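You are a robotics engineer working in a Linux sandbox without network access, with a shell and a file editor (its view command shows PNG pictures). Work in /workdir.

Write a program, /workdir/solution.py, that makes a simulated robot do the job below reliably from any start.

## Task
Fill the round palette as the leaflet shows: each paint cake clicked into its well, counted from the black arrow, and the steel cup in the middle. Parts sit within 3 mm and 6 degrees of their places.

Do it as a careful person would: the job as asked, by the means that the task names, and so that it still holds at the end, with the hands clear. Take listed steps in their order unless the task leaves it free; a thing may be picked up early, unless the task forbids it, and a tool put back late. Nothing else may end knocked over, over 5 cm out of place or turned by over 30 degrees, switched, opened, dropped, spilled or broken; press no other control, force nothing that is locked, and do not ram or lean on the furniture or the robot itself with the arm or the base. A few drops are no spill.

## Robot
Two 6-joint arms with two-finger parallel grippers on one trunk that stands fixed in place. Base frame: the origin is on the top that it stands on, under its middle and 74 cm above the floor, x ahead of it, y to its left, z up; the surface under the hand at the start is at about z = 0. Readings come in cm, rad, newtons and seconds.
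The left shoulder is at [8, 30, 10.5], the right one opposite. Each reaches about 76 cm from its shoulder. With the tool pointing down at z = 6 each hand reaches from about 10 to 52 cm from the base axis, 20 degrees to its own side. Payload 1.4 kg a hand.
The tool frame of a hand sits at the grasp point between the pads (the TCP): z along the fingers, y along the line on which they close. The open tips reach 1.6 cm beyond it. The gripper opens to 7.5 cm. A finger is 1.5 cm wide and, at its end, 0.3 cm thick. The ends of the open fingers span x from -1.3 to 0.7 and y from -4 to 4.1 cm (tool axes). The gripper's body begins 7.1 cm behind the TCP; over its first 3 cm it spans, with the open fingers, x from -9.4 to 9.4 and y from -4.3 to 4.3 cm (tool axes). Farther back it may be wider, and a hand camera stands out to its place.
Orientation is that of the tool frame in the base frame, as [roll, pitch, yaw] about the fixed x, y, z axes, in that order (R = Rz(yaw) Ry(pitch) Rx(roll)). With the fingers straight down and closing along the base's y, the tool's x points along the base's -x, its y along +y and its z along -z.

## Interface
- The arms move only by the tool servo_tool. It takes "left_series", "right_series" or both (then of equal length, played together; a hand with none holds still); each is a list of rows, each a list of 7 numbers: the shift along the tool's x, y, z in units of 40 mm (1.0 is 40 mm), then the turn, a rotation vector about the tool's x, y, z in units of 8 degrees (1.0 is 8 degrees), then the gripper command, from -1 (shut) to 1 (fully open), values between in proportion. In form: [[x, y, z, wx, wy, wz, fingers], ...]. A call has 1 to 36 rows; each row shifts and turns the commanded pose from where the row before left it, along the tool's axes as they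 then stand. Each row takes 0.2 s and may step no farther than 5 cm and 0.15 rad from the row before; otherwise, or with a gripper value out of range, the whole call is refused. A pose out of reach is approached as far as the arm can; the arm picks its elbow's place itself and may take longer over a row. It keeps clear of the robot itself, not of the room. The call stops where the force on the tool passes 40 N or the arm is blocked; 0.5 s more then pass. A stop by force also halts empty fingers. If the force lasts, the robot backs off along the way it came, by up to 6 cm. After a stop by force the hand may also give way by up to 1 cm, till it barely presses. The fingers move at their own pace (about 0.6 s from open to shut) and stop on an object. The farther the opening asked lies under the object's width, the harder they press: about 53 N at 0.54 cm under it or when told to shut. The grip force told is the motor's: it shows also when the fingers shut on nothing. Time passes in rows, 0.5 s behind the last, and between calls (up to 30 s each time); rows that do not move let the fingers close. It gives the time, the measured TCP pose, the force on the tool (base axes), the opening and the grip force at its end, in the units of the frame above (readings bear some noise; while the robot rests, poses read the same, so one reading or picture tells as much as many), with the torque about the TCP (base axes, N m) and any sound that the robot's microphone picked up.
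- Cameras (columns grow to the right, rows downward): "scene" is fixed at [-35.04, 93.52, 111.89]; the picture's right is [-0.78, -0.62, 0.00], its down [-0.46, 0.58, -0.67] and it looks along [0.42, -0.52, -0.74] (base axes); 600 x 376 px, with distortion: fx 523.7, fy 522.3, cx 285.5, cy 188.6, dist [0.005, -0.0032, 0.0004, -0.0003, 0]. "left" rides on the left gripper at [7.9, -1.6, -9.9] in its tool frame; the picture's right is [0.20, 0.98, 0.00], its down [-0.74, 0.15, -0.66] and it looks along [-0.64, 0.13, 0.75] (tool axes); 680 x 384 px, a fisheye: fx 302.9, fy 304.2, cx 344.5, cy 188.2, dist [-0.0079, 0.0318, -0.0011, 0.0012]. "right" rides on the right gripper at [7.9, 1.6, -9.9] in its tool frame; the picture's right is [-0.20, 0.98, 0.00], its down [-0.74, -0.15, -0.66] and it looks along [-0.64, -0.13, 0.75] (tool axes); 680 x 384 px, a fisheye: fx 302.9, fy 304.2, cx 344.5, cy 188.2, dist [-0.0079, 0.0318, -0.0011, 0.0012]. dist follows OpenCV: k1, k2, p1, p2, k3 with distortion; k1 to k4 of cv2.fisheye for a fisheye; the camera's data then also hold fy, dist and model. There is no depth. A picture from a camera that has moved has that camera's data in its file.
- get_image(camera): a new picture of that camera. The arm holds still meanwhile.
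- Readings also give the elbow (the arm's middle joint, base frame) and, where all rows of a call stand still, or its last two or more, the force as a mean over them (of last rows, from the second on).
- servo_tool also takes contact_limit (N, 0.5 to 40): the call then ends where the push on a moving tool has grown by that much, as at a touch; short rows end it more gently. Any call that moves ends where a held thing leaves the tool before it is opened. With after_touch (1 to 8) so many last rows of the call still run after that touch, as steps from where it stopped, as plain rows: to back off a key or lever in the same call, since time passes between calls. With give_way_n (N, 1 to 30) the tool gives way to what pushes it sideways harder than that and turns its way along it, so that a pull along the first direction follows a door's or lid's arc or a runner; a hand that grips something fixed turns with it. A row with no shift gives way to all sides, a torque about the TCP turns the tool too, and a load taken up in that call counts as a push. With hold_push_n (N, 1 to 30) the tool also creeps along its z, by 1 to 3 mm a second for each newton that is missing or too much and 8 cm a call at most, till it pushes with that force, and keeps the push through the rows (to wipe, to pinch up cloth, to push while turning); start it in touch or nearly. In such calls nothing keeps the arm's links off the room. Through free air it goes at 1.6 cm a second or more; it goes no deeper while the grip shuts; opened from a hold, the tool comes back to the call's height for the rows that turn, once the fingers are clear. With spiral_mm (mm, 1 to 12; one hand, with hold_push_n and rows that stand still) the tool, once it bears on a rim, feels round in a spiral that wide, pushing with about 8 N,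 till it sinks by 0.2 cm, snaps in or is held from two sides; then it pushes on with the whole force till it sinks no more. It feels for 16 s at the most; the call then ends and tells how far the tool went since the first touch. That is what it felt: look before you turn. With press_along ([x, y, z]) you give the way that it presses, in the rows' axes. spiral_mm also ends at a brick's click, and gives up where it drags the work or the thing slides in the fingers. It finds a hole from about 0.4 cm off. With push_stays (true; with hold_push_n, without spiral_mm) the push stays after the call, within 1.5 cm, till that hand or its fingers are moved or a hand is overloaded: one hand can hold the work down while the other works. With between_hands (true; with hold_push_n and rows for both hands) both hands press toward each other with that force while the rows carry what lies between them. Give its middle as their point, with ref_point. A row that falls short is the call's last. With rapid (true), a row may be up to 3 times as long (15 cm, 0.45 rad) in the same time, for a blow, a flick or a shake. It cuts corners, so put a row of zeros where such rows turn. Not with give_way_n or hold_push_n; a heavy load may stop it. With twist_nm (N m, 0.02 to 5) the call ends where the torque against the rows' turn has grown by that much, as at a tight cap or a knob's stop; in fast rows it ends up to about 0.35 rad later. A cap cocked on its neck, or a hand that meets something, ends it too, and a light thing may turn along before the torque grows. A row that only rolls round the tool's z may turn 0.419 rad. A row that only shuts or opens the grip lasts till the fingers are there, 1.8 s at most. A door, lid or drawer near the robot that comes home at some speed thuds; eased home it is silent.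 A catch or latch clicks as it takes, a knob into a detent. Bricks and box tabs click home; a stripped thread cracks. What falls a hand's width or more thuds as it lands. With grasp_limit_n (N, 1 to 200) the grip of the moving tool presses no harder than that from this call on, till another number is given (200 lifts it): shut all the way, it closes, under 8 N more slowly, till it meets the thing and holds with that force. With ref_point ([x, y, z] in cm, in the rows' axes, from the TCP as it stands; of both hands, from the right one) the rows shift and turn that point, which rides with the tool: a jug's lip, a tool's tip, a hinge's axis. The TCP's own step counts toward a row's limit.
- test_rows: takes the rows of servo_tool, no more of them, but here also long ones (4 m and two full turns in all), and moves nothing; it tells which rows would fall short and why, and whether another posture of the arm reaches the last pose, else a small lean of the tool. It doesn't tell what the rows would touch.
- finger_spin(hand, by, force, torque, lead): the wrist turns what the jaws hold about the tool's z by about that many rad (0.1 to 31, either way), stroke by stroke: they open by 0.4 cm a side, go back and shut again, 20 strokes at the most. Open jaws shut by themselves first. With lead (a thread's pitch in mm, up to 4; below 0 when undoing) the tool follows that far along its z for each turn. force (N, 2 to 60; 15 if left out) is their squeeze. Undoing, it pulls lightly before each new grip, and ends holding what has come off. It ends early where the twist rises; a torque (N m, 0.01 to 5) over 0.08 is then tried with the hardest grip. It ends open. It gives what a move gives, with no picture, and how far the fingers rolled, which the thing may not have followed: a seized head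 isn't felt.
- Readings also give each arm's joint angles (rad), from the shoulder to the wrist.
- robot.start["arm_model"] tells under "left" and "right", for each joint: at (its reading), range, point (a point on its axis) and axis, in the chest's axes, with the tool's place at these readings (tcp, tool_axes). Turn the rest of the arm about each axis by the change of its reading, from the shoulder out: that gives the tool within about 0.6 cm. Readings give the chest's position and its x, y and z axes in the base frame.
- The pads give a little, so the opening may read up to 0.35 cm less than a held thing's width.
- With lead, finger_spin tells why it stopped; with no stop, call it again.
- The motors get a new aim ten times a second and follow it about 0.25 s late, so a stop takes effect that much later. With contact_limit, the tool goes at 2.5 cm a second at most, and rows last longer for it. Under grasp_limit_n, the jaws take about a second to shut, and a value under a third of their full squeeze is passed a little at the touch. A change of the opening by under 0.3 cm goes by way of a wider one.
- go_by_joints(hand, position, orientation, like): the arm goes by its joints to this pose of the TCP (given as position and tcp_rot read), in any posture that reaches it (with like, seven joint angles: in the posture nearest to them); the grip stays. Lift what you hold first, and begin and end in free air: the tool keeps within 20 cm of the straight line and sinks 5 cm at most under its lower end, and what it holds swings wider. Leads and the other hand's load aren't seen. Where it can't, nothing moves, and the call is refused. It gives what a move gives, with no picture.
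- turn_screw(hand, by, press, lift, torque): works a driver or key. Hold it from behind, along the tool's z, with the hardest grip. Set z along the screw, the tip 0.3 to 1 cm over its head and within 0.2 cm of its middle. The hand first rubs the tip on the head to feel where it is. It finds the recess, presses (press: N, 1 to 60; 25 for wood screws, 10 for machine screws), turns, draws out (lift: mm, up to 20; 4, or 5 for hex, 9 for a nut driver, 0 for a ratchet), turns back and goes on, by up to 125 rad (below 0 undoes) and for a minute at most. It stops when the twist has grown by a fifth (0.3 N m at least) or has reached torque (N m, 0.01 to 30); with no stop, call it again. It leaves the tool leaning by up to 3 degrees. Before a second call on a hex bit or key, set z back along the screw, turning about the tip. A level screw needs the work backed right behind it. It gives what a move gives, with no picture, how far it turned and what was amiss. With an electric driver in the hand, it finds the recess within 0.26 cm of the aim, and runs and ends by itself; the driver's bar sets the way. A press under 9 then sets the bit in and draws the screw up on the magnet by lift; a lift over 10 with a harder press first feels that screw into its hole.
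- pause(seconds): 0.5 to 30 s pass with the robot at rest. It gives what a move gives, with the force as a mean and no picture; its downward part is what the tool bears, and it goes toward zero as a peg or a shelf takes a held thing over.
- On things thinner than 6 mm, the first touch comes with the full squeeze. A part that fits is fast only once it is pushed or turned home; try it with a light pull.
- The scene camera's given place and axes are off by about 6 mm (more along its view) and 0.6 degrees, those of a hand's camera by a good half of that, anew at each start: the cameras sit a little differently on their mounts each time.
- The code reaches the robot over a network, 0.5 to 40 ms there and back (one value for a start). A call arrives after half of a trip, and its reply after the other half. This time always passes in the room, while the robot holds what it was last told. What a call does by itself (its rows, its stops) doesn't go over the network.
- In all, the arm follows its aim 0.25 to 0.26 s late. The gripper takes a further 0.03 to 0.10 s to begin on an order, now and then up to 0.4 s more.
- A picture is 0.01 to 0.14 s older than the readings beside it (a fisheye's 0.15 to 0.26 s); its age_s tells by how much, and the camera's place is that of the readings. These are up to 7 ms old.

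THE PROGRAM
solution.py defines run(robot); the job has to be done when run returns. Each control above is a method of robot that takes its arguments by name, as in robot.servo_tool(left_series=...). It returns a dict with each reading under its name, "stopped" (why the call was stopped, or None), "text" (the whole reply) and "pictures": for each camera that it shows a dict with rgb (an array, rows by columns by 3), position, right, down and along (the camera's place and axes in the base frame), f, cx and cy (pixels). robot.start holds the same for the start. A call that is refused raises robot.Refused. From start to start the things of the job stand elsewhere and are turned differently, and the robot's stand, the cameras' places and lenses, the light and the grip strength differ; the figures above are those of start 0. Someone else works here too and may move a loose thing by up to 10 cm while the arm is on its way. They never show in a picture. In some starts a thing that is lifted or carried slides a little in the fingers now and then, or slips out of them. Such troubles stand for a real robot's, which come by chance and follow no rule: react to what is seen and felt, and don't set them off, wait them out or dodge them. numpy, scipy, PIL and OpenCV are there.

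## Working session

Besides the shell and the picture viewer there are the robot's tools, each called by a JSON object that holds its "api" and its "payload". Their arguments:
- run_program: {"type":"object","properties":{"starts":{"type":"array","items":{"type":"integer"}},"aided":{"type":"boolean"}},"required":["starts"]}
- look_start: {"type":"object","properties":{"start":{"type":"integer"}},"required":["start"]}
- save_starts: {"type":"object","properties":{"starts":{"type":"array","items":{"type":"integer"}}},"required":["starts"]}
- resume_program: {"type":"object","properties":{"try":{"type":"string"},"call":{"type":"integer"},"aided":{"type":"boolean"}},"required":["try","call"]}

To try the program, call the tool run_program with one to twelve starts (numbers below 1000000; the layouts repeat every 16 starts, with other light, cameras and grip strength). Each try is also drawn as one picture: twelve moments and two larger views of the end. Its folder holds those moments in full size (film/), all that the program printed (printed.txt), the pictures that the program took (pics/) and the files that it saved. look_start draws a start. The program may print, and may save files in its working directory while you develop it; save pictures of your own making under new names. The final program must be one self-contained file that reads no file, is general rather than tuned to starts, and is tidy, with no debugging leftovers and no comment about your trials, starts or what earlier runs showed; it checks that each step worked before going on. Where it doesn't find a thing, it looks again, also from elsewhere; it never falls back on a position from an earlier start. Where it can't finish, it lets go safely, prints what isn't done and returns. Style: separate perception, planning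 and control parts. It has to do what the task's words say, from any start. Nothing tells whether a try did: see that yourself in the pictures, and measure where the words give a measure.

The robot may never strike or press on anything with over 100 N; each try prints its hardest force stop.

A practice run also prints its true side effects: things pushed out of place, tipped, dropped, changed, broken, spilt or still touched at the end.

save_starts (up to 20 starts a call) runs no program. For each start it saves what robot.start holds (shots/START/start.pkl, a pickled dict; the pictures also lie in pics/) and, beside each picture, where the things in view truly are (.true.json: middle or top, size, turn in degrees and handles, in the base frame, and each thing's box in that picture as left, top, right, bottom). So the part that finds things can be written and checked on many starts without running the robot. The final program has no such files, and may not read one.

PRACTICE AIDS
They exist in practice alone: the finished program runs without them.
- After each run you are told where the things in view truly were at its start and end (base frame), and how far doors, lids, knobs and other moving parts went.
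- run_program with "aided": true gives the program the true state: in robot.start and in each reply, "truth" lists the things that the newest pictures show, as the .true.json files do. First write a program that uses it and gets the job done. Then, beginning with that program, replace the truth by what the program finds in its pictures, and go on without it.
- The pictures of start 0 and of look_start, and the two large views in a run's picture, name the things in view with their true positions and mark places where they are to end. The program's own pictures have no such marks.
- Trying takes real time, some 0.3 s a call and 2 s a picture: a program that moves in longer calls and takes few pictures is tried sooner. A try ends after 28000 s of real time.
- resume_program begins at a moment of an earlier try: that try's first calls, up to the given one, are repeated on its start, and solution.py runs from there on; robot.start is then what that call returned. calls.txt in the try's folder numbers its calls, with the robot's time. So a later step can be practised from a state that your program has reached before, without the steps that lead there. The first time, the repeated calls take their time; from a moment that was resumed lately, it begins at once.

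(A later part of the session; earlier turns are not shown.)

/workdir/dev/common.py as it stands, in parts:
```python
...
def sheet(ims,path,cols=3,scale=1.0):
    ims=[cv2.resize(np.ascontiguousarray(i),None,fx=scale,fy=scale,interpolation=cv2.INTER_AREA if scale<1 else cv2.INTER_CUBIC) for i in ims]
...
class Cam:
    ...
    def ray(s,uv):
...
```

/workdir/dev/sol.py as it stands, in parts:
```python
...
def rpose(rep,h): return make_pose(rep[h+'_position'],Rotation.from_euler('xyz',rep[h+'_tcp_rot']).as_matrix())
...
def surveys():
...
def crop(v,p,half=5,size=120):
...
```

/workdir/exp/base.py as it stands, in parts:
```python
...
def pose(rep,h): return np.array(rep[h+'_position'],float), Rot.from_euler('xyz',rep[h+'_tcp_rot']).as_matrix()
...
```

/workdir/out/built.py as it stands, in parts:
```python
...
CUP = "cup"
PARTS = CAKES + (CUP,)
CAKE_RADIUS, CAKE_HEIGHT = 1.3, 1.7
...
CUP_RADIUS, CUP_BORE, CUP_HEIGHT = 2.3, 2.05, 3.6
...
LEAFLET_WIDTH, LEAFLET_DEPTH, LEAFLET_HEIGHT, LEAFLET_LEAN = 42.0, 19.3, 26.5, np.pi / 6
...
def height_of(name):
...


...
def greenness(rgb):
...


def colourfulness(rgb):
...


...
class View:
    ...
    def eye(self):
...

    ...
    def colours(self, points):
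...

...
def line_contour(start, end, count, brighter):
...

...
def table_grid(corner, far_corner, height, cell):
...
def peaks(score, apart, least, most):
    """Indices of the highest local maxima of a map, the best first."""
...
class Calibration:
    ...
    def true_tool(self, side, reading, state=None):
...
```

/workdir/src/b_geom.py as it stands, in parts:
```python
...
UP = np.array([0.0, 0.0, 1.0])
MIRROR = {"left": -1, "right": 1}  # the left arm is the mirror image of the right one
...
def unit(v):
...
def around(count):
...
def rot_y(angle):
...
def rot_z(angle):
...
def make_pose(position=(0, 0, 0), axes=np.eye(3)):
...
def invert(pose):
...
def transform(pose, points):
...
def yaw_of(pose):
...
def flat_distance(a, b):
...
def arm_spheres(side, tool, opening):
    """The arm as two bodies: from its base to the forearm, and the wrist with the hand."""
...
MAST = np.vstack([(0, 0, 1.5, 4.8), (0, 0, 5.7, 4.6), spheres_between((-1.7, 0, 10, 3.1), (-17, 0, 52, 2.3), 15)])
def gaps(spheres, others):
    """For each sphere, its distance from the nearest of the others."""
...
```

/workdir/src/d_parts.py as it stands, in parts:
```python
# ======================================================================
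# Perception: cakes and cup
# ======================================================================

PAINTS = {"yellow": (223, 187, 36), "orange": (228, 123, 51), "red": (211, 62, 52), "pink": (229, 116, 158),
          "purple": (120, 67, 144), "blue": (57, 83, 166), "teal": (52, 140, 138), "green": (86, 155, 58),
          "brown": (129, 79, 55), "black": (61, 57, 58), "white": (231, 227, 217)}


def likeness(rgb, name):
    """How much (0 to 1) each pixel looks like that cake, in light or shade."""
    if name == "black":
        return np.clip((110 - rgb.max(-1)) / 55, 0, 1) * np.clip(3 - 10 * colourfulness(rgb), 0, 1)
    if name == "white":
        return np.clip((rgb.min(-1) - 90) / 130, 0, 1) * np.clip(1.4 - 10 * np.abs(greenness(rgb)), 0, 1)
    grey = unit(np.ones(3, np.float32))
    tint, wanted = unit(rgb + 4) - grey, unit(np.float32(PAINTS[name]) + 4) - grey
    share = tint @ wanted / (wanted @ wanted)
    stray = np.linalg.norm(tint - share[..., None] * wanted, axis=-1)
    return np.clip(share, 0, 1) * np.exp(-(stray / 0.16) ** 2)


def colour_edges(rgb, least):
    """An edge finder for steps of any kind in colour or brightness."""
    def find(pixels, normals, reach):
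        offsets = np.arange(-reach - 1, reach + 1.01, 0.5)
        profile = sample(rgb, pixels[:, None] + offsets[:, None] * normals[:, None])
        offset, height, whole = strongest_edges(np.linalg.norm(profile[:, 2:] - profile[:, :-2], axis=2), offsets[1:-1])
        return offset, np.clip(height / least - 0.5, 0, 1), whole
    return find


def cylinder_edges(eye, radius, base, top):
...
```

```bash
cd /workdir && python - <<'E'
s=open('src/d_parts.py').read()
a=s.index("def colour_edges")
new='''def paint_of(rgb):
    """The name of the paint that is nearest to a colour."""
    def traits(colour):
        return np.r_[unit(np.add(colour, 4)), 0.12 * np.log(np.max(colour) + 4)]

    return min(PAINTS, key=lambda name: np.linalg.norm(traits(PAINTS[name]) - traits(rgb)))


def is_table(rgb):
    return np.abs(greenness(rgb) - 0.15) < 0.09


def is_ground(rgb):
    """Table, board or palette, as against the room around them."""
    return is_table(rgb) | (colourfulness(rgb) < 0.14)


def spokes(image, radius, cell):
    """For each cell of a map, its values in 16 directions at that radius."""
    return np.array([cv2.warpAffine(np.float32(image), np.c_[np.eye(2), step[1::-1]], image.shape[::-1], borderValue=np.nan)
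                     for step in radius / cell * around(16)])


def cake_votes(top, foot, name, cell):
    """Per direction and cell: is the paint inside a cake's outline and ground outside it?"""
    full = 0.12 if name == "black" else 0.3
    inside = spokes(likeness(top, name), 0.7, cell)
    outside = [spokes(np.maximum(likeness(rgb, name), 0.8 * ~is_ground(rgb)), 1.8, cell) for rgb in (top, foot)]
    return np.clip((inside - np.fmin(*outside)) / full - 0.5, -0.5, 1)


def cup_votes(top, cell):
    """Per direction and cell: is there a bright rim around a dark grey mouth?"""
    light = np.log(top[..., 0] + 30)
    shine = cv2.dilate(light - 2 * greenness(top), cv2.getStructuringElement(cv2.MORPH_CROSS, (3, 3)))
    rim = spokes(shine, (CUP_BORE + CUP_RADIUS) / 2, cell)
    mouth = spokes(light + (top[..., 0] > 160) + (colourfulness(top) > 0.18), CUP_BORE - 0.5, cell)
    beyond = spokes(np.minimum(light - 2 * greenness(top), np.log(130)), CUP_RADIUS + 0.5, cell)
    return np.clip((rim - mouth) / 0.2, -0.5, 0.6) + np.clip((rim - beyond) / 0.2, -0.5, 0.4)


@dataclass
class Sighting:
    score: float
    pose: np.ndarray  # the middle of the underside; z is the part's axis


def find_parts(view, names, corner, far_corner, floor, cell):
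    """For each name, the likely places of that part within a stretch of the table, the best first."""
    grid = table_grid(corner, far_corner, floor, cell)
    foot, top, rim = (view.colours(grid + height * UP) for height in (0, CAKE_HEIGHT, CUP_HEIGHT))
    steep = unit(view.eye - grid)[..., 2] > 0.42
    found = {}
    for name in names:
        votes = cup_votes(rim, cell) if name == CUP else cake_votes(top, foot, name, cell)
        score = np.nansum(votes, 0) / np.maximum(np.isfinite(votes).sum(0), 12) * steep
        score = cv2.GaussianBlur(score, (0, 0), 0.12 / cell)
        found[name] = [Sighting(score[index], make_pose(grid[index])) for index in peaks(score, round(2 / cell), 0.45, 3)
                       if name == CUP or paint_of(top[index]) == name]
    return found


'''
open('src/d_parts.py','w').write(s[:a]+new+s[a:])
open('src/d_sheet.py','w').write('''# ======================================================================
# Perception: the leaflet on its stand
# ======================================================================


def leaflet_scores(views, places):
    """For places (x, y, yaw of the lower edge's middle): how well paper lies inside the sheet's border, and table outside."""
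    slope = rot_y(LEAFLET_LEAN) @ UP
    left, right = np.array([[0, 0.5, 0], [0, -0.5, 0]]) * LEAFLET_WIDTH
    border = np.vstack([line_contour(1.25 * left, 1.25 * right, 22, slope)]
                       + [line_contour(end, end + 12 * slope, 6, -unit(end)) for end in (left, right)])
    points = border[:, 0] + np.array([0.3, 1.2, -0.4, -1.5])[:, None, None] * border[:, 2]
    points = np.array([transform(make_pose([x, y, 0], rot_z(yaw)), points) for x, y, yaw in places])
    scores = 0
    for view in views:
        rgb = view.colours(points)
        table, paper = is_table(rgb), (greenness(rgb) < 0.06) & (rgb[..., 0] > 135)
        scores += (paper[:, :2] & table[:, 2:]).sum((1, 2)) - (table[:, :2].sum((1, 2)) + paper[:, 2:].sum((1, 2))) / 4
    return scores


def find_leaflet(views, place, reach):
    """The leaflet's place, searched for within reach (x, y, yaw) of a guess, and its score."""
    for step in (np.array([1.5, 3, 0.08]), np.array([0.4, 0.6, 0.02])):
        counts = np.ceil(reach / step).astype(int)
        shifts = step * np.array(list(itertools.product(*(range(-n, n + 1) for n in counts))))
        scores = leaflet_scores(views, place + shifts) - 0.2 * np.abs(shifts).sum(1)
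        place, reach = place + shifts[scores.argmax()], step
    return place, scores.max()


''')
E
cat > dev/t_det.py <<'E'
from sol import *
import time
fp=[];allr=[]
for s,cal,V,T in surveys():
    t=time.time(); pl,sc=find_leaflet([v for i,c,v in V if c!='scene'],np.array([50,0,0.]),np.array([12,40,.3])); L=T['colour wheel leaflet']
    P=make_pose([*L['centre'][:2],0],rot_z(np.radians(L['yaw']+90)))@make_pose([-9.65,0,0]); print('start',s,'leaflet',pl-[*P[:2,3],yaw_of(P)],round(sc),round(time.time()-t,1))
    good={n:[] for n in PARTS}; t=time.time()
    for i,c,v in V:
        sp=np.vstack([MAST]+[np.vstack(arm_spheres(h,cal.true_tool(h,rpose(v.rep,h)),7.5)[:1 if h==c else 2]) for h in MIRROR])
        for n,F in find_parts(v,PARTS,(-8,-75),(70,75),.2,.25).items():
            for f in F:
                p=f.pose[:3,3]+height_of(n)*UP; ray=np.linspace(p,v.eye,80); q=transform(invert(P),ray)
                if gaps(np.c_[ray,0*ray[:,0]],sp).min()<.5 or ((abs(q[:,1])<21.5)&(q[:,2]<27)&(q[:,0]>q[:,2]*.577-.5)).any(): continue
                d=flat_distance(p,T[n]['centre'])
                if d<5: good[n].append((c[0],round(f.score,2)))
                else: fp.append(crop(v,p)); print('   FP',i,c,n,round(f.score,2),p)
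    print('  ',round(time.time()-t,1),' '.join(f"{n}:{len(g)}/{max([x[1] for x in g if x[0]!='s']+[0]):.2f}" for n,g in good.items()))
if fp: sheet(fp,'out/a.png',12)
E
python dev/t_det.py
```

```text
start 0 leaflet [ 0.45 -0.7  -0.02] 236 0.8
   FP 0 scene black 1.0 [ 35.25 -15.5    1.9 ]
   FP 0 scene cup 0.93 [  3.   -72.75   3.8 ]
   FP 0 right black 1.0 [62.   -1.75  1.9 ]
   FP 0 right black 0.97 [ 34.75 -17.     1.9 ]
   FP 0 right black 0.97 [ 34.75 -13.75   1.9 ]
   FP 0 right white 0.84 [48.25  2.25  1.9 ]
   FP 0 right white 0.71 [48.5 10.5  1.9]
   FP 0 right white 0.7 [48.25  7.75  1.9 ]
   FP 0 right cup 0.66 [50.5  8.   3.8]
   FP 0 left white 0.8 [49.    9.25  1.9 ]
   FP 2 left brown 0.98 [ 10.25 -34.     1.9 ]
   FP 2 left black 1.0 [ 11.25 -29.     1.9 ]
   FP 2 left black 1.0 [  8.25 -18.5    1.9 ]
   FP 2 left white 0.87 [48.  36.5  1.9]
   FP 2 left white 0.86 [48.   33.75  1.9 ]
   FP 2 left cup 0.84 [49.75  9.75  3.8 ]
   FP 3 right black 1.0 [13.   25.25  1.9 ]
   FP 3 right black 1.0 [13.25 25.25  1.9 ]
   FP 3 right black 1.0 [13.5  25.25  1.9 ]
   FP 3 right white 0.91 [21.  17.   1.9]
   FP 3 right white 0.9 [24.75 14.25  1.9 ]
   FP 3 right white 0.84 [29.5  13.75  1.9 ]
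   FP 3 right cup 0.83 [20.5  16.75  3.8 ]
   FP 3 right cup 0.76 [28.75 30.    3.8 ]
   FP 5 left brown 0.7 [-7.75  1.5   1.9 ]
   FP 5 left brown 0.66 [-7.5  10.25  1.9 ]
   FP 5 left black 0.94 [20.25  3.75  1.9 ]
   FP 5 left black 0.9 [35.5 23.   1.9]
   FP 5 left white 1.0 [48.   12.25  1.9 ]
   FP 5 left white 1.0 [47.75 21.25  1.9 ]
   FP 5 left white 1.0 [47.75 18.    1.9 ]
   FP 5 left cup 0.7 [49.  10.   3.8]
   FP 6 right black 1.0 [ 31.25 -15.75   1.9 ]
   FP 6 right black 1.0 [ 35.75 -13.     1.9 ]
   FP 6 right black 0.94 [-1.   -5.25  1.9 ]
   FP 8 left black 1.0 [  7.   -18.25   1.9 ]
   FP 8 left black 0.98 [40.75 51.25  1.9 ]
   FP 8 left black 0.93 [ 5.5 -0.5  1.9]
   FP 8 left white 0.99 [48.  38.5  1.9]
   FP 8 left white 0.96 [48.  43.   1.9]
   FP 8 left cup 0.66 [37.5  42.25  3.8 ]
   FP 8 left cup 0.64 [34.   36.75  3.8 ]
   FP 9 right black 1.0 [12.25 23.25  1.9 ]
   FP 9 right black 1.0 [12.5  23.25  1.9 ]
   FP 9 right black 1.0 [12.5 23.5  1.9]
   FP 9 right white 0.97 [24.5  14.25  1.9 ]
   FP 9 right white 0.96 [20.75 16.75  1.9 ]
   FP 9 right white 0.8 [27.75 23.    1.9 ]
   FP 9 right cup 0.85 [20.25 16.25  3.8 ]
   FP 9 right cup 0.74 [22.5  13.25  3.8 ]
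   FP 11 left white 0.88 [36.75 21.5   1.9 ]
   FP 12 right black 1.0 [61.5  -1.25  1.9 ]
   FP 12 right black 1.0 [ 33.75 -17.25   1.9 ]
   FP 12 right black 1.0 [ 34.25 -13.25   1.9 ]
   FP 12 right white 0.9 [47.75  2.25  1.9 ]
   FP 12 right white 0.78 [48.25  9.5   1.9 ]
   FP 12 right white 0.75 [ 69.  -24.    1.9]
   FP 12 right cup 0.83 [49.25  6.    3.8 ]
   FP 14 left black 0.97 [35.5 23.5  1.9]
   FP 14 left black 0.9 [36.5 38.   1.9]
   FP 14 left black 0.89 [21.   38.25  1.9 ]
   FP 14 left white 0.96 [47.25 13.5   1.9 ]
   FP 14 left white 0.96 [47.25 11.25  1.9 ]
   FP 14 left white 0.95 [47.25  8.    1.9 ]
   FP 14 left cup 0.84 [48.75 10.5   3.8 ]
   FP 15 right yellow 1.0 [48.5  -9.75  1.9 ]
   FP 15 right brown 0.63 [ -3.75 -57.75   1.9 ]
   FP 15 right black 1.0 [56.25 -2.5   1.9 ]
   FP 15 right black 1.0 [ 32.75 -17.75   1.9 ]
   FP 15 right black 0.97 [ 35.5  -12.75   1.9 ]
   FP 15 right white 0.99 [46.25  1.25  1.9 ]
   FP 15 right cup 0.61 [ 12.25 -56.75   3.8 ]
   FP 15 right cup 0.59 [ 11.  -73.    3.8]
   FP 17 left brown 0.72 [-7.5 49.5  1.9]
   FP 17 left black 0.91 [35.25 38.5   1.9 ]
   FP 17 left white 0.97 [47.25 38.75  1.9 ]
   FP 17 left white 0.95 [47.  31.5  1.9]
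   FP 17 left white 0.92 [47.25 43.5   1.9 ]
   FP 17 left cup 0.66 [30.5  30.25  3.8 ]
   FP 18 right brown 0.55 [ -7.  -60.5   1.9]
   FP 18 right cup 0.63 [ 21.  -54.5   3.8]
   FP 18 right cup 0.58 [ 11.  -54.5   3.8]
   FP 19 scene black 1.0 [ 35.25 -15.5    1.9 ]
   FP 19 scene white 0.83 [49.25  9.25  1.9 ]
   FP 19 scene cup 0.92 [  3.   -72.75   3.8 ]
   38.3 yellow:8/1.00 orange:4/1.00 red:5/1.00 pink:7/1.00 purple:5/1.00 blue:5/1.00 teal:5/1.00 green:8/1.00 brown:5/1.00 black:6/1.00 white:5/1.00 cup:5/1.00
start 1 leaflet [ 1.95  0.1  -0.02] 200 0.8
   FP 0 scene black 1.0 [ 30.75 -39.     1.9 ]
   FP 0 scene white 0.8 [ 44.75 -16.     1.9 ]
   FP 0 right white 0.99 [ 34.75 -73.5    1.9 ]
   FP 0 right white 0.81 [ 44.5  -18.75   1.9 ]
   FP 0 left black 0.51 [42.25  3.5   1.9 ]
   FP 0 left white 0.83 [49.5   8.25  1.9 ]
   FP 0 left cup 0.8 [37.25 11.75  3.8 ]
   FP 0 left cup 0.72 [40.25  4.75  3.8 ]
   FP 2 left black 1.0 [ 16.75 -27.75   1.9 ]
   FP 2 left white 0.96 [ 30.75 -10.     1.9 ]
   FP 2 left white 0.88 [ 27.5 -16.    1.9]
   FP 2 left cup 0.77 [34.25  9.5   3.8 ]
   FP 2 left cup 0.65 [21.75 12.25  3.8 ]
   FP 3 right black 1.0 [13.25 25.    1.9 ]
   FP 3 right black 1.0 [10.5 24.   1.9]
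   FP 3 right white 0.9 [48.  -6.5  1.9]
   FP 3 right white 0.89 [48.    2.25  1.9 ]
   FP 5 left brown 0.69 [-7.5   1.75  1.9 ]
   FP 5 left black 0.78 [41.  12.   1.9]
   FP 5 left black 0.73 [19.75  8.    1.9 ]
   FP 5 left black 0.7 [32.25 12.75  1.9 ]
   FP 6 right black 0.98 [ 40.25 -36.75   1.9 ]
   FP 6 right black 0.97 [27.   2.5  1.9]
   FP 6 right white 1.0 [ 47.5 -27.    1.9]
   FP 6 right white 1.0 [48.   -7.25  1.9 ]
   FP 6 right cup 0.72 [ 48.5  -27.25   3.8 ]
   FP 8 left black 1.0 [  9.  -19.5   1.9]
   FP 8 left white 0.46 [46.5  45.25  1.9 ]
   FP 8 left cup 0.51 [ 10.5 -16.    3.8]
   FP 9 right black 1.0 [15.5 24.   1.9]
   FP 9 right black 1.0 [ 26.25 -36.     1.9 ]
   FP 9 right white 0.92 [ 36.   -16.75   1.9 ]
   FP 9 right white 0.88 [ 48.   -15.75   1.9 ]
   FP 9 right cup 0.62 [22.   7.5  3.8]
   FP 9 right cup 0.61 [24.5   7.25  3.8 ]
   FP 11 left black 0.71 [43.   2.   1.9]
   FP 11 left white 0.98 [35.5  -6.75  1.9 ]
   FP 11 left white 0.87 [ 45.  -10.    1.9]
   FP 11 left cup 0.84 [36.25 10.5   3.8 ]
   FP 11 left cup 0.69 [32.75  1.5   3.8 ]
   FP 11 left cup 0.68 [38.   1.   3.8]
   FP 12 right black 1.0 [ 31.   -38.75   1.9 ]
   FP 12 right white 0.99 [ 55.25 -73.5    1.9 ]
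   FP 12 right white 0.95 [ 29.25 -73.5    1.9 ]
   FP 14 left black 0.84 [40.75  6.    1.9 ]
   FP 14 left black 0.68 [41.25 15.    1.9 ]
   FP 14 left black 0.67 [34.25  1.5   1.9 ]
   FP 14 left white 0.99 [48.   10.75  1.9 ]
   FP 14 left white 0.98 [48.    6.75  1.9 ]
   FP 14 left white 0.97 [48.    0.75  1.9 ]
   FP 14 left cup 0.87 [33.75 13.5   3.8 ]
   FP 14 left cup 0.72 [38.  12.5  3.8]
   FP 14 left cup 0.71 [37.75  9.75  3.8 ]
   FP 15 right brown 0.82 [ 11.75 -74.25   1.9 ]
   FP 15 right black 0.94 [38.   -5.75  1.9 ]
   FP 15 right black 0.89 [ 19.75 -34.75   1.9 ]
   FP 15 right black 0.89 [ 31.75 -38.     1.9 ]
   FP 15 right white 0.99 [ 47.75 -21.75   1.9 ]
   FP 15 right white 0.97 [47.75 -8.5   1.9 ]
   FP 15 right white 0.97 [ 47.75 -11.     1.9 ]
   FP 15 right cup 0.65 [ 14.75 -73.     3.8 ]
   FP 17 left white 0.54 [31.25 47.25  1.9 ]
   FP 17 left white 0.53 [49.75 48.25  1.9 ]
   FP 17 left cup 0.45 [59.   46.25  3.8 ]
   FP 18 right brown 0.62 [ -6.5  -59.25   1.9 ]
   FP 18 right brown 0.57 [ -6.75 -73.     1.9 ]
   FP 18 right black 0.87 [ 20.  -37.5   1.9]
   FP 18 right black 0.83 [ 31.25 -38.     1.9 ]
   FP 18 right black 0.81 [ 25.75 -48.25   1.9 ]
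   FP 18 right white 0.48 [ -6.25 -62.5    1.9 ]
   FP 18 right cup 0.5 [ 36.25 -34.     3.8 ]
   FP 19 scene black 1.0 [ 30.75 -39.     1.9 ]
   36.9 yellow:9/1.00 orange:8/1.00 red:4/1.00 pink:6/1.00 purple:7/1.00 blue:8/1.00 teal:9/1.00 green:6/1.00 brown:9/1.00 black:7/1.00 white:7/1.00 cup:8/1.00
start 11 leaflet [ 0.55 -0.1   0.  ] 287 0.7
   FP 0 scene brown 0.97 [29.5  18.25  1.9 ]
   FP 0 scene black 1.0 [24.75 26.75  1.9 ]
   FP 0 right white 0.88 [ 65.25 -29.75   1.9 ]
   FP 0 right white 0.85 [ 56.75 -59.5    1.9 ]
   FP 0 right white 0.84 [ 65.5 -34.    1.9]
   FP 0 right cup 0.55 [ 35.25 -29.75   3.8 ]
   FP 0 right cup 0.52 [ 35.25 -25.75   3.8 ]
   FP 0 right cup 0.51 [ 46.  -21.5   3.8]
   FP 0 left brown 0.65 [35.  57.5  1.9]
   FP 0 left brown 0.61 [29.25 57.75  1.9 ]
   FP 0 left black 0.8 [38.   0.5  1.9]
   FP 0 left black 0.72 [35.   27.75  1.9 ]
   FP 0 left white 0.93 [65.75 35.5   1.9 ]
   FP 0 left white 0.92 [65.5 39.5  1.9]
   FP 0 left white 0.92 [68.25 24.    1.9 ]
   FP 2 left brown 0.85 [ 14.75 -33.5    1.9 ]
   FP 2 left black 1.0 [ 14.  -32.    1.9]
   FP 2 left white 1.0 [64.75 43.    1.9 ]
   FP 2 left white 0.99 [64.75 38.    1.9 ]
   FP 2 left white 0.99 [64.75 34.75  1.9 ]
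   FP 3 right black 1.0 [15.  25.5  1.9]
   FP 3 right black 1.0 [15.   25.75  1.9 ]
   FP 3 right black 1.0 [14.75 21.75  1.9 ]
   FP 3 right white 0.96 [ 65.   -39.25   1.9 ]
   FP 3 right white 0.95 [ 40.5 -59.    1.9]
   FP 3 right cup 0.75 [20.5  17.75  3.8 ]
   FP 3 right cup 0.69 [25.   12.75  3.8 ]
   FP 5 left black 0.97 [33.75 27.5   1.9 ]
   FP 5 left black 0.91 [34.   13.75  1.9 ]
   FP 5 left white 0.99 [44.5  9.   1.9]
   FP 5 left white 0.98 [44.25 16.    1.9 ]
   FP 5 left cup 0.54 [15.75 25.25  3.8 ]
   FP 6 right black 0.97 [ 35.25 -29.5    1.9 ]
   FP 6 right black 0.96 [ 35.25 -25.75   1.9 ]
   FP 6 right white 1.0 [ 44.5 -13.5   1.9]
   FP 6 right white 0.85 [20.75 -4.25  1.9 ]
   FP 6 right white 0.73 [20.5  0.   1.9]
   FP 8 left black 0.99 [ 16.75 -13.5    1.9 ]
   FP 8 left white 0.92 [35.  57.   1.9]
   FP 8 left white 0.88 [39.5  56.75  1.9 ]
   FP 8 left cup 0.57 [24.25 17.25  3.8 ]
   FP 9 right black 1.0 [13.5  22.75  1.9 ]
   FP 9 right black 1.0 [13.75 22.5   1.9 ]
   FP 9 right black 1.0 [13.75 22.75  1.9 ]
   FP 9 right white 0.92 [ 27.25 -10.25   1.9 ]
   FP 9 right white 0.91 [ 39.   -58.75   1.9 ]
   FP 9 right cup 0.69 [21.25 11.5   3.8 ]
   FP 9 right cup 0.69 [19.5 16.5  3.8]
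   FP 11 left brown 0.51 [29.  58.   1.9]
   FP 11 left black 0.75 [37.75  0.25  1.9 ]
   FP 11 left white 0.95 [65.  38.   1.9]
   FP 11 left white 0.77 [68.25 24.25  1.9 ]
   FP 11 left cup 0.69 [32.5  16.25  3.8 ]
   FP 12 right black 0.75 [37.5 -1.5  1.9]
   FP 12 right white 0.91 [ 64.75 -29.75   1.9 ]
   FP 12 right white 0.89 [ 65.   -38.75   1.9 ]
   FP 12 right white 0.88 [ 65.  -43.5   1.9]
   FP 12 right cup 0.74 [ 33.75 -18.75   3.8 ]
   FP 12 right cup 0.67 [ 33.75 -26.25   3.8 ]
   FP 12 right cup 0.63 [ 33.75 -21.25   3.8 ]
   FP 14 left brown 0.6 [14.25 58.    1.9 ]
   FP 14 left black 0.8 [17.   28.75  1.9 ]
   FP 14 left black 0.78 [37.   1.   1.9]
   FP 14 left black 0.72 [28.  20.   1.9]
   FP 14 left white 0.96 [38.25  2.5   1.9 ]
   FP 14 left white 0.96 [44.  10.5  1.9]
   FP 14 left cup 0.68 [25.25 17.    3.8 ]
   FP 14 left cup 0.67 [31.25 17.    3.8 ]
   FP 15 right brown 0.99 [  1.75 -70.75   1.9 ]
   FP 15 right brown 0.81 [ -1.75 -69.5    1.9 ]
   FP 15 right black 1.0 [ 22.75 -39.     1.9 ]
   FP 15 right black 0.98 [ 19.5 -38.5   1.9]
   FP 15 right white 0.94 [ 44.25 -14.25   1.9 ]
   FP 15 right white 0.93 [44.25 -4.75  1.9 ]
   FP 15 right white 0.93 [ 44.25 -16.75   1.9 ]
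   FP 15 right cup 0.82 [ 38.75 -20.5    3.8 ]
   FP 15 right cup 0.76 [ 32.5  -19.25   3.8 ]
   FP 17 left brown 0.46 [13.25 58.5   1.9 ]
   FP 17 left black 0.89 [33.5  28.25  1.9 ]
   FP 17 left black 0.82 [28.25 29.25  1.9 ]
   FP 17 left white 0.6 [28.   58.75  1.9 ]
   FP 18 right brown 0.71 [ -8.  -71.5   1.9]
   FP 18 right brown 0.58 [ -0.5 -60.5   1.9]
   FP 18 right black 1.0 [ 20.25 -40.25   1.9 ]
   FP 18 right black 1.0 [ 23.75 -38.25   1.9 ]
   FP 18 right white 0.83 [ 21.75 -38.5    1.9 ]
   FP 18 right cup 0.67 [ 12.5 -59.5   3.8]
   FP 18 right cup 0.6 [ 17.25 -59.5    3.8 ]
   FP 19 scene brown 0.97 [29.5  18.25  1.9 ]
   FP 19 scene black 1.0 [34.25 26.75  1.9 ]
   FP 19 scene white 0.93 [39.   2.   1.9]
   35.9 yellow:3/1.00 orange:6/1.00 red:5/1.00 pink:7/1.00 purple:9/1.00 blue:8/1.00 teal:6/1.00 green:7/1.00 brown:10/1.00 black:7/1.00 white:7/1.00 cup:3/0.98
start 12 leaflet [ 0.55 -0.73 -0.02] 298 0.6
   FP 0 scene black 1.0 [ 34.75 -45.75   1.9 ]
   FP 0 scene cup 0.89 [ 25.5 -73.    3.8]
   FP 0 scene cup 0.89 [ 28.  -72.5   3.8]
   FP 0 scene cup 0.88 [ 22.25 -71.     3.8 ]
   FP 0 right black 0.99 [ 32.25 -44.5    1.9 ]
   FP 0 right black 0.97 [ 34.25 -42.     1.9 ]
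   FP 0 right black 0.94 [39.25  4.    1.9 ]
   FP 0 right white 0.97 [ 64.75 -65.     1.9 ]
   FP 0 right white 0.94 [ 52.   -64.75   1.9 ]
   FP 0 right cup 0.75 [41.5  1.5  3.8]
   FP 0 right cup 0.7 [ 35.  -33.    3.8]
   FP 0 left brown 0.56 [41.  52.   1.9]
   FP 0 left brown 0.54 [31.  52.   1.9]
   FP 0 left brown 0.53 [38.   51.75  1.9 ]
   FP 0 left black 0.48 [42.25 71.    1.9 ]
   FP 0 left white 0.78 [38.5  0.   1.9]
   FP 0 left cup 0.68 [42.25  9.5   3.8 ]
   FP 0 left cup 0.61 [38.5   9.75  3.8 ]
   FP 2 left white 0.96 [48.5  -1.25  1.9 ]
   FP 2 left cup 0.7 [ 30.25 -25.5    3.8 ]
   FP 3 right black 1.0 [12.25 25.25  1.9 ]
   FP 3 right black 1.0 [27.75 21.75  1.9 ]
   FP 3 right white 0.91 [ 68.75 -41.5    1.9 ]
   FP 3 right white 0.9 [ 69.   -37.25   1.9 ]
   FP 3 right cup 0.63 [ 29.25 -29.75   3.8 ]
   FP 5 left black 0.97 [25.5 24.   1.9]
   FP 5 left black 0.96 [23.5  12.75  1.9 ]
   FP 5 left black 0.95 [24.25 29.    1.9 ]
   FP 5 left white 0.89 [23.   -3.25  1.9 ]
   FP 6 right brown 0.61 [-8.   -5.25  1.9 ]
   FP 6 right black 0.89 [ 40.25 -34.25   1.9 ]
   FP 6 right white 1.0 [ 48.  -18.    1.9]
   FP 6 right white 1.0 [ 48.25 -11.5    1.9 ]
   FP 6 right cup 0.73 [ 48.75 -21.5    3.8 ]
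   FP 6 right cup 0.61 [ 24.75 -14.     3.8 ]
   FP 8 left black 1.0 [  7.  -17.5   1.9]
   FP 8 left white 0.82 [31.75  3.    1.9 ]
   FP 8 left white 0.68 [43.75 52.5   1.9 ]
   FP 8 left white 0.67 [47.  52.5  1.9]
   FP 8 left cup 0.59 [  8.5 -14.    3.8]
   FP 9 right black 1.0 [11.75 23.75  1.9 ]
   FP 9 right black 1.0 [11.75 24.    1.9 ]
   FP 9 right black 1.0 [11.75 24.25  1.9 ]
   FP 9 right white 0.76 [ 28.25 -16.     1.9 ]
   FP 9 right white 0.74 [ 33.   -16.25   1.9 ]
   FP 9 right white 0.69 [ 37.75 -13.5    1.9 ]
   FP 11 left brown 0.47 [35.5  51.75  1.9 ]
   FP 11 left black 0.76 [ 42.25 -18.25   1.9 ]
   FP 11 left black 0.57 [35.75 22.    1.9 ]
   FP 11 left white 0.8 [49.5  13.25  1.9 ]
   FP 11 left cup 0.73 [39.  73.5  3.8]
   FP 11 left cup 0.67 [41.    9.25  3.8 ]
   FP 12 right black 1.0 [ 32.75 -44.75   1.9 ]
   FP 12 right white 0.79 [ 65.5  -65.25   1.9 ]
   FP 12 right cup 0.93 [ 30.5 -31.    3.8]
   FP 12 right cup 0.71 [40.5  2.5  3.8]
   FP 14 left brown 0.51 [24.75 52.5   1.9 ]
   FP 14 left brown 0.5 [13.5 53.   1.9]
   FP 14 left black 0.89 [25.   22.75  1.9 ]
   FP 14 left black 0.78 [28.5 23.5  1.9]
   FP 14 left black 0.71 [32.5 23.   1.9]
   FP 14 left white 1.0 [48.25 14.    1.9 ]
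   FP 14 left white 1.0 [48.    5.75  1.9 ]
   FP 14 left white 0.99 [48.   2.   1.9]
   FP 14 left cup 0.63 [39.5  11.25  3.8 ]
   FP 14 left cup 0.53 [40.25 17.25  3.8 ]
   FP 15 right brown 0.86 [  4.25 -65.25   1.9 ]
   FP 15 right brown 0.85 [ 10.5  -65.25   1.9 ]
   FP 15 right black 0.99 [ 29.25 -43.5    1.9 ]
   FP 15 right black 0.99 [41.5   2.75  1.9 ]
   FP 15 right black 0.89 [ 33.25 -45.5    1.9 ]
< truncated lines 327-496 >
... FP 11 left cup 0.76 [38.25 15.75  3.8 ]
   FP 11 left cup 0.66 [35.75 15.5   3.8 ]
   FP 12 right black 1.0 [ 36.25 -42.75   1.9 ]
   FP 12 right white 0.9 [ 68.75 -40.25   1.9 ]
   FP 12 right cup 0.99 [ 31.75 -25.5    3.8 ]
   FP 12 right cup 0.78 [38.25  4.25  3.8 ]
   FP 14 left brown 0.51 [23.75 53.25  1.9 ]
   FP 14 left brown 0.51 [18.75 53.5   1.9 ]
   FP 14 left black 0.93 [32.5  23.25  1.9 ]
   FP 14 left black 0.84 [21.   24.25  1.9 ]
   FP 14 left white 0.97 [46.75 11.75  1.9 ]
   FP 14 left white 0.96 [46.75  6.75  1.9 ]
   FP 14 left white 0.93 [47.   -0.75  1.9 ]
   FP 14 left cup 0.84 [26.25 14.    3.8 ]
   FP 14 left cup 0.76 [33.75 12.75  3.8 ]
   FP 14 left cup 0.75 [29.  13.   3.8]
   FP 15 right brown 0.91 [  9.25 -64.5    1.9 ]
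   FP 15 right brown 0.91 [  4.75 -64.5    1.9 ]
   FP 15 right black 1.0 [ 32.75 -43.5    1.9 ]
   FP 15 right black 0.97 [ 36.75 -43.5    1.9 ]
   FP 15 right white 0.99 [ 48.   -12.25   1.9 ]
   FP 15 right white 0.99 [47.75 -6.75  1.9 ]
   FP 15 right white 0.99 [47.75 -3.75  1.9 ]
   FP 15 right cup 0.79 [  2.25 -64.5    3.8 ]
   FP 15 right cup 0.75 [ 30.5 -25.5   3.8]
   FP 17 left brown 0.73 [-7.5  46.25  1.9 ]
   FP 17 left white 0.61 [57.25 51.75  1.9 ]
   FP 17 left white 0.54 [43.25 52.5   1.9 ]
   FP 18 right brown 0.77 [ -4.5 -66.5   1.9]
   FP 18 right black 1.0 [ 32.5  -43.75   1.9 ]
   FP 18 right black 0.96 [ 38.25 -41.75   1.9 ]
   FP 18 right cup 0.73 [ 34.   -32.25   3.8 ]
   FP 18 right cup 0.71 [ 28.5  -33.25   3.8 ]
   FP 19 scene black 1.0 [28.75 21.    1.9 ]
   FP 19 scene black 1.0 [24.5 21.   1.9]
   FP 19 scene white 0.96 [67.25 50.75  1.9 ]
   FP 19 scene white 0.95 [26.5  50.75  1.9 ]
   36.6 yellow:8/1.00 orange:7/1.00 red:9/1.00 pink:10/1.00 purple:7/1.00 blue:3/1.00 teal:9/1.00 green:8/1.00 brown:7/1.00 black:6/1.00 white:6/1.00 cup:7/0.99
start 7 leaflet [ 1.44 -0.04  0.01] 179 0.7
   FP 0 scene brown 0.91 [28.5 42.5  1.9]
   FP 0 scene brown 0.83 [ 3.25 42.5   1.9 ]
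   FP 0 scene brown 0.82 [23.  42.5  1.9]
   FP 0 scene cup 0.91 [50.5  67.25  3.8 ]
   FP 0 right black 1.0 [ 47.25 -47.75   1.9 ]
   FP 0 right white 0.99 [ 42.25 -73.5    1.9 ]
   FP 0 right white 0.99 [ 38.  -73.5   1.9]
   FP 0 right white 0.99 [ 46.5 -73.5   1.9]
   FP 0 left teal 1.0 [48.5 -5.5  1.9]
   FP 0 left black 0.74 [36.25 69.75  1.9 ]
   FP 0 left black 0.59 [43.75 -4.25  1.9 ]
   FP 0 left black 0.47 [42.75 13.25  1.9 ]
   FP 0 left cup 0.7 [40.75 14.25  3.8 ]
   FP 0 left cup 0.62 [36.75 14.    3.8 ]
   FP 0 left cup 0.62 [41.    9.25  3.8 ]
   FP 2 left teal 1.0 [49.   -6.25  1.9 ]
   FP 2 left brown 1.0 [ 15.5  -12.75   1.9 ]
   FP 2 left black 0.98 [42.   10.25  1.9 ]
   FP 2 left black 0.95 [42.5  7.   1.9]
   FP 2 left white 1.0 [68.  37.5  1.9]
   FP 2 left white 1.0 [ 29.5 -12.5   1.9]
   FP 2 left cup 0.7 [22.5 -2.5  3.8]
   FP 2 left cup 0.68 [20.    9.25  3.8 ]
   FP 2 left cup 0.67 [28.25 -2.5   3.8 ]
   FP 3 right black 1.0 [ 9.75 24.75  1.9 ]
   FP 3 right black 1.0 [ 49.25 -54.     1.9 ]
   FP 3 right white 0.89 [49.5 -5.5  1.9]
   FP 3 right white 0.88 [49.75  0.25  1.9 ]
   FP 5 left black 0.84 [17.75  8.25  1.9 ]
   FP 5 left black 0.83 [18.   11.75  1.9 ]
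   FP 5 left white 0.7 [37.   38.25  1.9 ]
   FP 5 left white 0.64 [40.  38.5  1.9]
   FP 5 left cup 0.75 [ 5.  19.5  3.8]
   FP 5 left cup 0.61 [16.75 10.5   3.8 ]
   FP 6 right black 0.94 [21.75  5.    1.9 ]
   FP 6 right black 0.92 [ 2.25 -5.5   1.9 ]
   FP 6 right black 0.91 [ 39.5 -16.    1.9]
   FP 6 right white 1.0 [ 48.25 -31.25   1.9 ]
   FP 6 right white 1.0 [ 49.   -17.25   1.9 ]
   FP 6 right white 1.0 [ 48.75 -23.25   1.9 ]
   FP 6 right cup 0.66 [ 50.   -29.25   3.8 ]
   FP 8 left brown 1.0 [ 16.25 -13.25   1.9 ]
   FP 8 left black 0.96 [ 5.5  -2.25  1.9 ]
   FP 8 left black 0.95 [33.75 12.5   1.9 ]
   FP 8 left white 0.85 [ 25.  -22.5   1.9]
   FP 8 left white 0.75 [57.5  41.25  1.9 ]
   FP 8 left cup 0.47 [23.75 53.75  3.8 ]
   FP 9 right black 1.0 [15.5  24.25  1.9 ]
   FP 9 right black 1.0 [10.75 24.25  1.9 ]
   FP 9 right white 0.81 [ 41.   -17.25   1.9 ]
   FP 9 right white 0.75 [ 41.   -14.25   1.9 ]
   FP 9 right cup 0.68 [20.    6.75  3.8 ]
   FP 11 left pink 0.97 [55.25  6.75  1.9 ]
   FP 11 left black 0.52 [ 37.25 -10.25   1.9 ]
   FP 11 left black 0.46 [45.25 -5.5   1.9 ]
   FP 11 left cup 0.63 [34.75 -1.25  3.8 ]
   FP 11 left cup 0.62 [39.25 -1.75  3.8 ]
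   FP 12 right black 1.0 [ 49.   -53.75   1.9 ]
   FP 12 right black 1.0 [ 44.75 -49.5    1.9 ]
   FP 12 right white 0.99 [ 58.75 -73.5    1.9 ]
   FP 12 right white 0.99 [ 54.25 -73.5    1.9 ]
   FP 12 right white 0.98 [ 34.  -73.5   1.9]
   FP 14 left pink 1.0 [54.75  9.25  1.9 ]
   FP 14 left brown 0.6 [25.   43.75  1.9 ]
   FP 14 left black 0.7 [45.5  12.75  1.9 ]
   FP 14 left black 0.57 [20.5 12.   1.9]
   FP 14 left black 0.54 [42.25 13.5   1.9 ]
   FP 14 left cup 0.63 [42.75  4.75  3.8 ]
   FP 14 left cup 0.63 [23.5 15.   3.8]
   FP 14 left cup 0.61 [42.5  7.5  3.8]
   FP 15 right brown 0.73 [ 12.  -75.    1.9]
   FP 15 right black 0.97 [38.25 -4.    1.9 ]
   FP 15 right black 0.92 [ 21.75 -40.5    1.9 ]
   FP 15 right black 0.91 [ 37.25 -41.     1.9 ]
   FP 15 right white 0.98 [ 49.   -16.75   1.9 ]
   FP 15 right white 0.97 [ 49.   -10.75   1.9 ]
   FP 15 right white 0.96 [49.25 -2.    1.9 ]
   FP 15 right cup 0.59 [ 15.25 -72.25   3.8 ]
   FP 15 right cup 0.47 [ 31.5 -17.    3.8]
   FP 17 left white 0.54 [32.25 47.75  1.9 ]
   FP 17 left white 0.52 [58.5 49.   1.9]
   FP 17 left cup 0.73 [ 8.75 39.5   3.8 ]
   FP 18 right brown 0.76 [ -6.75 -60.5    1.9 ]
   FP 18 right black 1.0 [ 50.5 -53.    1.9]
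   FP 18 right black 0.99 [ 43.75 -50.25   1.9 ]
   FP 18 right black 0.92 [ 52.75 -37.5    1.9 ]
   FP 18 right white 0.99 [ 47.75 -35.     1.9 ]
   FP 18 right white 0.49 [ -6.75 -68.75   1.9 ]
   FP 18 right white 0.49 [ -6.5  -63.75   1.9 ]
   FP 18 right cup 0.51 [ 31.25 -32.75   3.8 ]
   FP 19 scene brown 0.88 [28.5  42.25  1.9 ]
   FP 19 scene black 1.0 [ 48.5 -50.5   1.9]
   FP 19 scene white 0.99 [65.25 42.    1.9 ]
   FP 19 scene white 0.98 [45.  42.   1.9]
   FP 19 scene cup 0.84 [44.25 72.5   3.8 ]
   35.4 yellow:8/1.00 orange:9/1.00 red:4/0.92 pink:10/1.00 purple:6/1.00 blue:6/1.00 teal:7/1.00 green:9/1.00 brown:3/1.00 black:4/1.00 white:6/1.00 cup:7/0.99
start 9 leaflet [ 0.24  0.24 -0.01] 297 1.0
   FP 0 scene black 1.0 [10.25 -3.5   1.9 ]
   FP 0 right black 0.88 [ 59.5 -11.5   1.9]
   FP 0 right white 0.79 [49.25 -9.5   1.9 ]
   FP 0 right white 0.69 [49.5 -4.   1.9]
   FP 0 right white 0.61 [ 69.5  -25.75   1.9 ]
   FP 0 right cup 0.74 [ 41.  -14.    3.8]
   FP 0 right cup 0.66 [ 38.25 -13.5    3.8 ]
   FP 0 left brown 0.99 [38.75 67.5   1.9 ]
   FP 0 left black 0.92 [43.  -7.5  1.9]
   FP 0 left black 0.86 [38.5   8.25  1.9 ]
   FP 0 left white 1.0 [54.5 67.5  1.9]
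   FP 0 left white 0.99 [50.5 67.5  1.9]
   FP 0 left white 0.99 [62.25 67.5   1.9 ]
   FP 0 left cup 0.64 [41.5 -5.   3.8]
   FP 2 left black 1.0 [ 33.25 -21.5    1.9 ]
   FP 2 left white 0.9 [48.75 -6.5   1.9 ]
   FP 2 left cup 0.69 [28.25 30.25  3.8 ]
   FP 3 right black 1.0 [24.75 21.    1.9 ]
   FP 3 right black 1.0 [28.25 21.    1.9 ]
   FP 3 right white 0.93 [48.5  0.   1.9]
   FP 3 right white 0.92 [48.75 -9.    1.9 ]
   FP 3 right cup 0.73 [28.  27.5  3.8]
   FP 3 right cup 0.67 [ 8.5 16.   3.8]
   FP 5 left brown 0.71 [-7.75  0.5   1.9 ]
   FP 5 left black 0.97 [10.  -2.   1.9]
   FP 5 left black 0.93 [19.25 25.25  1.9 ]
   FP 5 left black 0.91 [39.75 36.5   1.9 ]
   FP 5 left white 1.0 [47.75 16.25  1.9 ]
   FP 5 left white 1.0 [47.25 27.    1.9 ]
   FP 6 right black 0.98 [ 8.25 -6.75  1.9 ]
   FP 6 right black 0.98 [ 0.75 -5.75  1.9 ]
   FP 6 right white 1.0 [48.75 -8.75  1.9 ]
   FP 6 right white 0.87 [22.75  2.5   1.9 ]
   FP 8 left black 1.0 [ 24.75 -19.75   1.9 ]
   FP 8 left white 0.77 [31.25  8.    1.9 ]
   FP 8 left white 0.73 [23.5  13.25  1.9 ]
   FP 8 left cup 0.66 [27.75 30.5   3.8 ]
   FP 9 right black 1.0 [20.5  20.75  1.9 ]
   FP 9 right black 1.0 [20.75 20.75  1.9 ]
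   FP 9 right white 0.96 [21.75  5.    1.9 ]
   FP 9 right white 0.8 [25.5 15.   1.9]
   FP 9 right white 0.77 [21.75 10.5   1.9 ]
   FP 11 left black 0.87 [40.5 24.5  1.9]
   FP 11 left white 0.94 [65.5  67.25  1.9 ]
   FP 11 left white 0.88 [54.5 67.5  1.9]
   FP 11 left white 0.87 [48.75 67.5   1.9 ]
   FP 11 left cup 0.65 [ 41.   -12.75   3.8 ]
   FP 11 left cup 0.63 [40.5  -5.75  3.8 ]
   FP 12 right black 0.91 [ 61.25 -11.5    1.9 ]
   FP 12 right white 0.85 [ 69.  -30.5   1.9]
   FP 12 right white 0.85 [ 69.  -23.5   1.9]
   FP 12 right white 0.82 [48.75 -9.5   1.9 ]
   FP 12 right cup 0.71 [ 40.   -13.75   3.8 ]
   FP 12 right cup 0.67 [ 34.25 -50.5    3.8 ]
   FP 14 left brown 0.95 [14.25 67.75  1.9 ]
   FP 14 left brown 0.95 [12.   67.75  1.9 ]
   FP 14 left black 0.91 [29.5  38.25  1.9 ]
   FP 14 left black 0.87 [40.  38.   1.9]
   FP 14 left black 0.84 [20.5  38.25  1.9 ]
   FP 14 left white 0.99 [47.75  7.25  1.9 ]
   FP 14 left white 0.99 [47.75  3.5   1.9 ]
   FP 14 left cup 0.51 [50.  -1.   3.8]
   FP 15 right brown 0.85 [  4.75 -65.25   1.9 ]
   FP 15 right brown 0.84 [ -1.5 -63.    1.9]
   FP 15 right black 0.96 [ 59.25 -11.75   1.9 ]
   FP 15 right black 0.76 [ 26.  -22.5   1.9]
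   FP 15 right white 1.0 [48.   -9.25  1.9 ]
   FP 15 right white 0.99 [47.5 -2.   1.9]
   FP 15 right white 0.99 [47.75 -6.75  1.9 ]
   FP 15 right cup 0.74 [ 39.25 -20.5    3.8 ]
   FP 15 right cup 0.72 [ 38.5 -14.5   3.8]
   FP 15 right cup 0.63 [ 20.5 -22.    3.8]
   FP 17 left brown 0.74 [-8.  46.   1.9]
   FP 17 left brown 0.72 [-4.25 68.5   1.9 ]
   FP 17 left black 0.89 [39.5  38.25  1.9 ]
   FP 17 left black 0.86 [23.75 34.    1.9 ]
   FP 17 left black 0.78 [27.75 30.5   1.9 ]
   FP 17 left white 0.98 [46.25 31.75  1.9 ]
   FP 17 left white 0.96 [46.25 28.25  1.9 ]
   FP 17 left cup 0.6 [25.5 30.5  3.8]
   FP 18 right brown 0.76 [ -5.75 -65.25   1.9 ]
   FP 18 right brown 0.75 [ -8.   -47.75   1.9 ]
   FP 18 right cup 0.54 [ 19.5  -56.25   3.8 ]
   FP 18 right cup 0.54 [ 11.75 -61.5    3.8 ]
   FP 19 scene black 1.0 [10.   -3.75  1.9 ]
   FP 19 scene white 0.8 [40.25  9.75  1.9 ]
   42.5 yellow:7/1.00 orange:10/1.00 red:8/1.00 pink:8/1.00 purple:9/1.00 blue:7/1.00 teal:8/1.00 green:8/1.00 brown:5/1.00 black:5/1.00 white:8/1.00 cup:6/1.00
start 15 leaflet [-0.05 -0.03  0.  ] 272 0.6
   FP 0 scene brown 0.95 [43.75 43.25  1.9 ]
   FP 0 scene black 1.0 [25.   24.75  1.9 ]
   FP 0 scene black 1.0 [25.25 24.75  1.9 ]
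   FP 0 scene black 1.0 [25.5 24.5  1.9]
   FP 0 scene cup 0.93 [29.25 19.25  3.8 ]
   FP 0 scene cup 0.92 [33.   18.25  3.8 ]
   FP 0 right brown 0.74 [ 40.   -45.75   1.9 ]
   FP 0 right brown 0.71 [ 33.5  -45.75   1.9 ]
   FP 0 right black 0.94 [58.5  -8.25  1.9 ]
   FP 0 right black 0.85 [ 51.25 -16.75   1.9 ]
   FP 0 right white 0.82 [49.75 -5.75  1.9 ]
   FP 0 right white 0.7 [50.    0.25  1.9 ]
   FP 0 right cup 0.68 [39.   -5.75  3.8 ]
   FP 0 right cup 0.66 [ 39.  -17.    3.8]
   FP 0 left brown 1.0 [36.   71.75  1.9 ]
   FP 0 left black 0.95 [38.75 14.5   1.9 ]
   FP 0 left white 1.0 [54.75 72.    1.9 ]
   FP 0 left white 1.0 [50.5  71.75  1.9 ]
   FP 0 left white 1.0 [43.75 71.75  1.9 ]
   FP 0 left cup 0.63 [31.25 39.5   3.8 ]
   FP 0 left cup 0.62 [34.5  39.75  3.8 ]
   FP 2 left black 1.0 [ 12.  -28.5   1.9]
   FP 2 left white 0.89 [49.25 -4.    1.9 ]
   FP 2 left cup 0.85 [51.    1.25  3.8 ]
   FP 2 left cup 0.76 [25.75 32.75  3.8 ]
   FP 3 right black 1.0 [27.75 24.25  1.9 ]
   FP 3 right black 1.0 [21.5 24.   1.9]
   FP 3 right white 0.93 [49.   -5.75  1.9 ]
   FP 3 right white 0.91 [21.75 10.75  1.9 ]
   FP 3 right white 0.87 [24.25  6.25  1.9 ]
   FP 3 right cup 0.83 [50.75 -1.5   3.8 ]
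   FP 3 right cup 0.81 [29.75 20.5   3.8 ]
   FP 3 right cup 0.75 [29.   28.75  3.8 ]
   FP 5 left brown 0.72 [-7.75  1.    1.9 ]
   FP 5 left black 0.93 [38.  14.5  1.9]
   FP 5 left black 0.92 [18.   26.75  1.9 ]
   FP 5 left white 1.0 [48.75 14.25  1.9 ]
   FP 5 left white 1.0 [48.  29.   1.9]
   FP 6 right brown 0.63 [-7.75 -4.5   1.9 ]
   FP 6 right black 1.0 [ 54.  -17.    1.9]
   FP 6 right black 1.0 [ 46.   -19.75   1.9 ]
   FP 6 right black 0.96 [23.75 -1.5   1.9 ]
   FP 6 right white 0.95 [49.25 -5.25  1.9 ]
   FP 8 left black 1.0 [  8.   -18.25   1.9 ]
   FP 8 left black 0.95 [ 23.75 -13.75   1.9 ]
   FP 8 left white 0.67 [24.   20.75  1.9 ]
   FP 8 left white 0.66 [48.25 35.    1.9 ]
   FP 8 left cup 0.67 [19.25 38.5   3.8 ]
   FP 9 right black 1.0 [18.75 23.    1.9 ]
   FP 9 right black 1.0 [18.75 23.25  1.9 ]
   FP 9 right black 1.0 [19.  23.   1.9]
   FP 9 right white 0.89 [21.25 10.5   1.9 ]
   FP 9 right white 0.73 [24.75 20.    1.9 ]
   FP 9 right white 0.7 [21.5 15.5  1.9]
   FP 9 right cup 0.54 [ 22.5 -16.    3.8]
   FP 9 right cup 0.52 [ 20.   -45.25   3.8 ]
   FP 11 left brown 0.96 [28.25 72.    1.9 ]
   FP 11 left brown 0.91 [23.  72.   1.9]
   FP 11 left black 1.0 [ 51.5 -21.5   1.9]
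   FP 11 left black 0.99 [ 47.75 -14.     1.9 ]
   FP 11 left white 0.94 [61.5  71.75  1.9 ]
   FP 11 left white 0.93 [55.25 72.    1.9 ]
   FP 12 right black 0.98 [59.25 -8.25  1.9 ]
   FP 12 right black 0.87 [ 51.5 -17.    1.9]
   FP 12 right white 0.88 [37.25  6.    1.9 ]
   FP 12 right white 0.84 [49.25 -6.25  1.9 ]
   FP 12 right white 0.74 [39.5  10.75  1.9 ]
   FP 12 right cup 0.72 [ 34.5 -50.    3.8]
   FP 12 right cup 0.66 [38.25 -5.    3.8 ]
   FP 14 left brown 0.99 [12.  72.5  1.9]
   FP 14 left brown 0.99 [ 7.25 72.5   1.9 ]
   FP 14 left black 0.95 [38.   14.75  1.9 ]
   FP 14 left black 0.94 [40.   0.5  1.9]
   FP 14 left white 0.98 [48.25  9.25  1.9 ]
   FP 14 left white 0.98 [48.25 12.75  1.9 ]
   FP 14 left cup 0.85 [49.75  2.25  3.8 ]
   FP 15 right brown 0.79 [ -0.75 -62.     1.9 ]
   FP 15 right brown 0.77 [  6.25 -64.25   1.9 ]
   FP 15 right black 0.9 [57.5  -8.75  1.9 ]
   FP 15 right black 0.89 [ 26.5 -16.5   1.9]
   FP 15 right white 1.0 [47.75 -2.5   1.9 ]
   FP 15 right cup 0.69 [ 36.5 -17.5   3.8]
   FP 15 right cup 0.65 [42.25 -5.5   3.8 ]
   FP 15 right cup 0.62 [ 23.   -17.75   3.8 ]
   FP 17 left black 0.99 [37.5  42.75  1.9 ]
   FP 17 left black 0.96 [33.   42.75  1.9 ]
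   FP 17 left black 0.93 [29.5  28.25  1.9 ]
   FP 17 left white 0.98 [47.25 30.5   1.9 ]
   FP 17 left white 0.97 [47.25 35.25  1.9 ]
   FP 17 left cup 0.47 [19.5  34.75  3.8 ]
   FP 18 right brown 0.7 [ -5.25 -64.25   1.9 ]
   FP 18 right cup 0.57 [ 22.  -54.    3.8]
   FP 19 scene black 1.0 [21.75 40.25  1.9 ]
   FP 19 scene black 1.0 [22.   40.25  1.9 ]
   FP 19 scene black 1.0 [33.  25.   1.9]
   FP 19 scene white 0.9 [49.25  8.75  1.9 ]
   FP 19 scene white 0.88 [23.75  6.5   1.9 ]
   FP 19 scene cup 0.91 [29.25 19.25  3.8 ]
   FP 19 scene cup 0.89 [32.75 18.25  3.8 ]
   34.0 yellow:7/1.00 orange:7/1.00 red:6/1.00 pink:6/1.00 purple:7/1.00 blue:6/1.00 teal:8/1.00 green:6/1.00 brown:8/1.00 black:8/1.00 white:8/1.00 cup:2/0.96/workdir/out/built.py:609: RuntimeWarning: overflow encountered in divide
  return np.clip((rim - mouth) / 0.2, -0.5, 0.6) + np.clip((rim - beyond) / 0.2, -0.5, 0.4)
```

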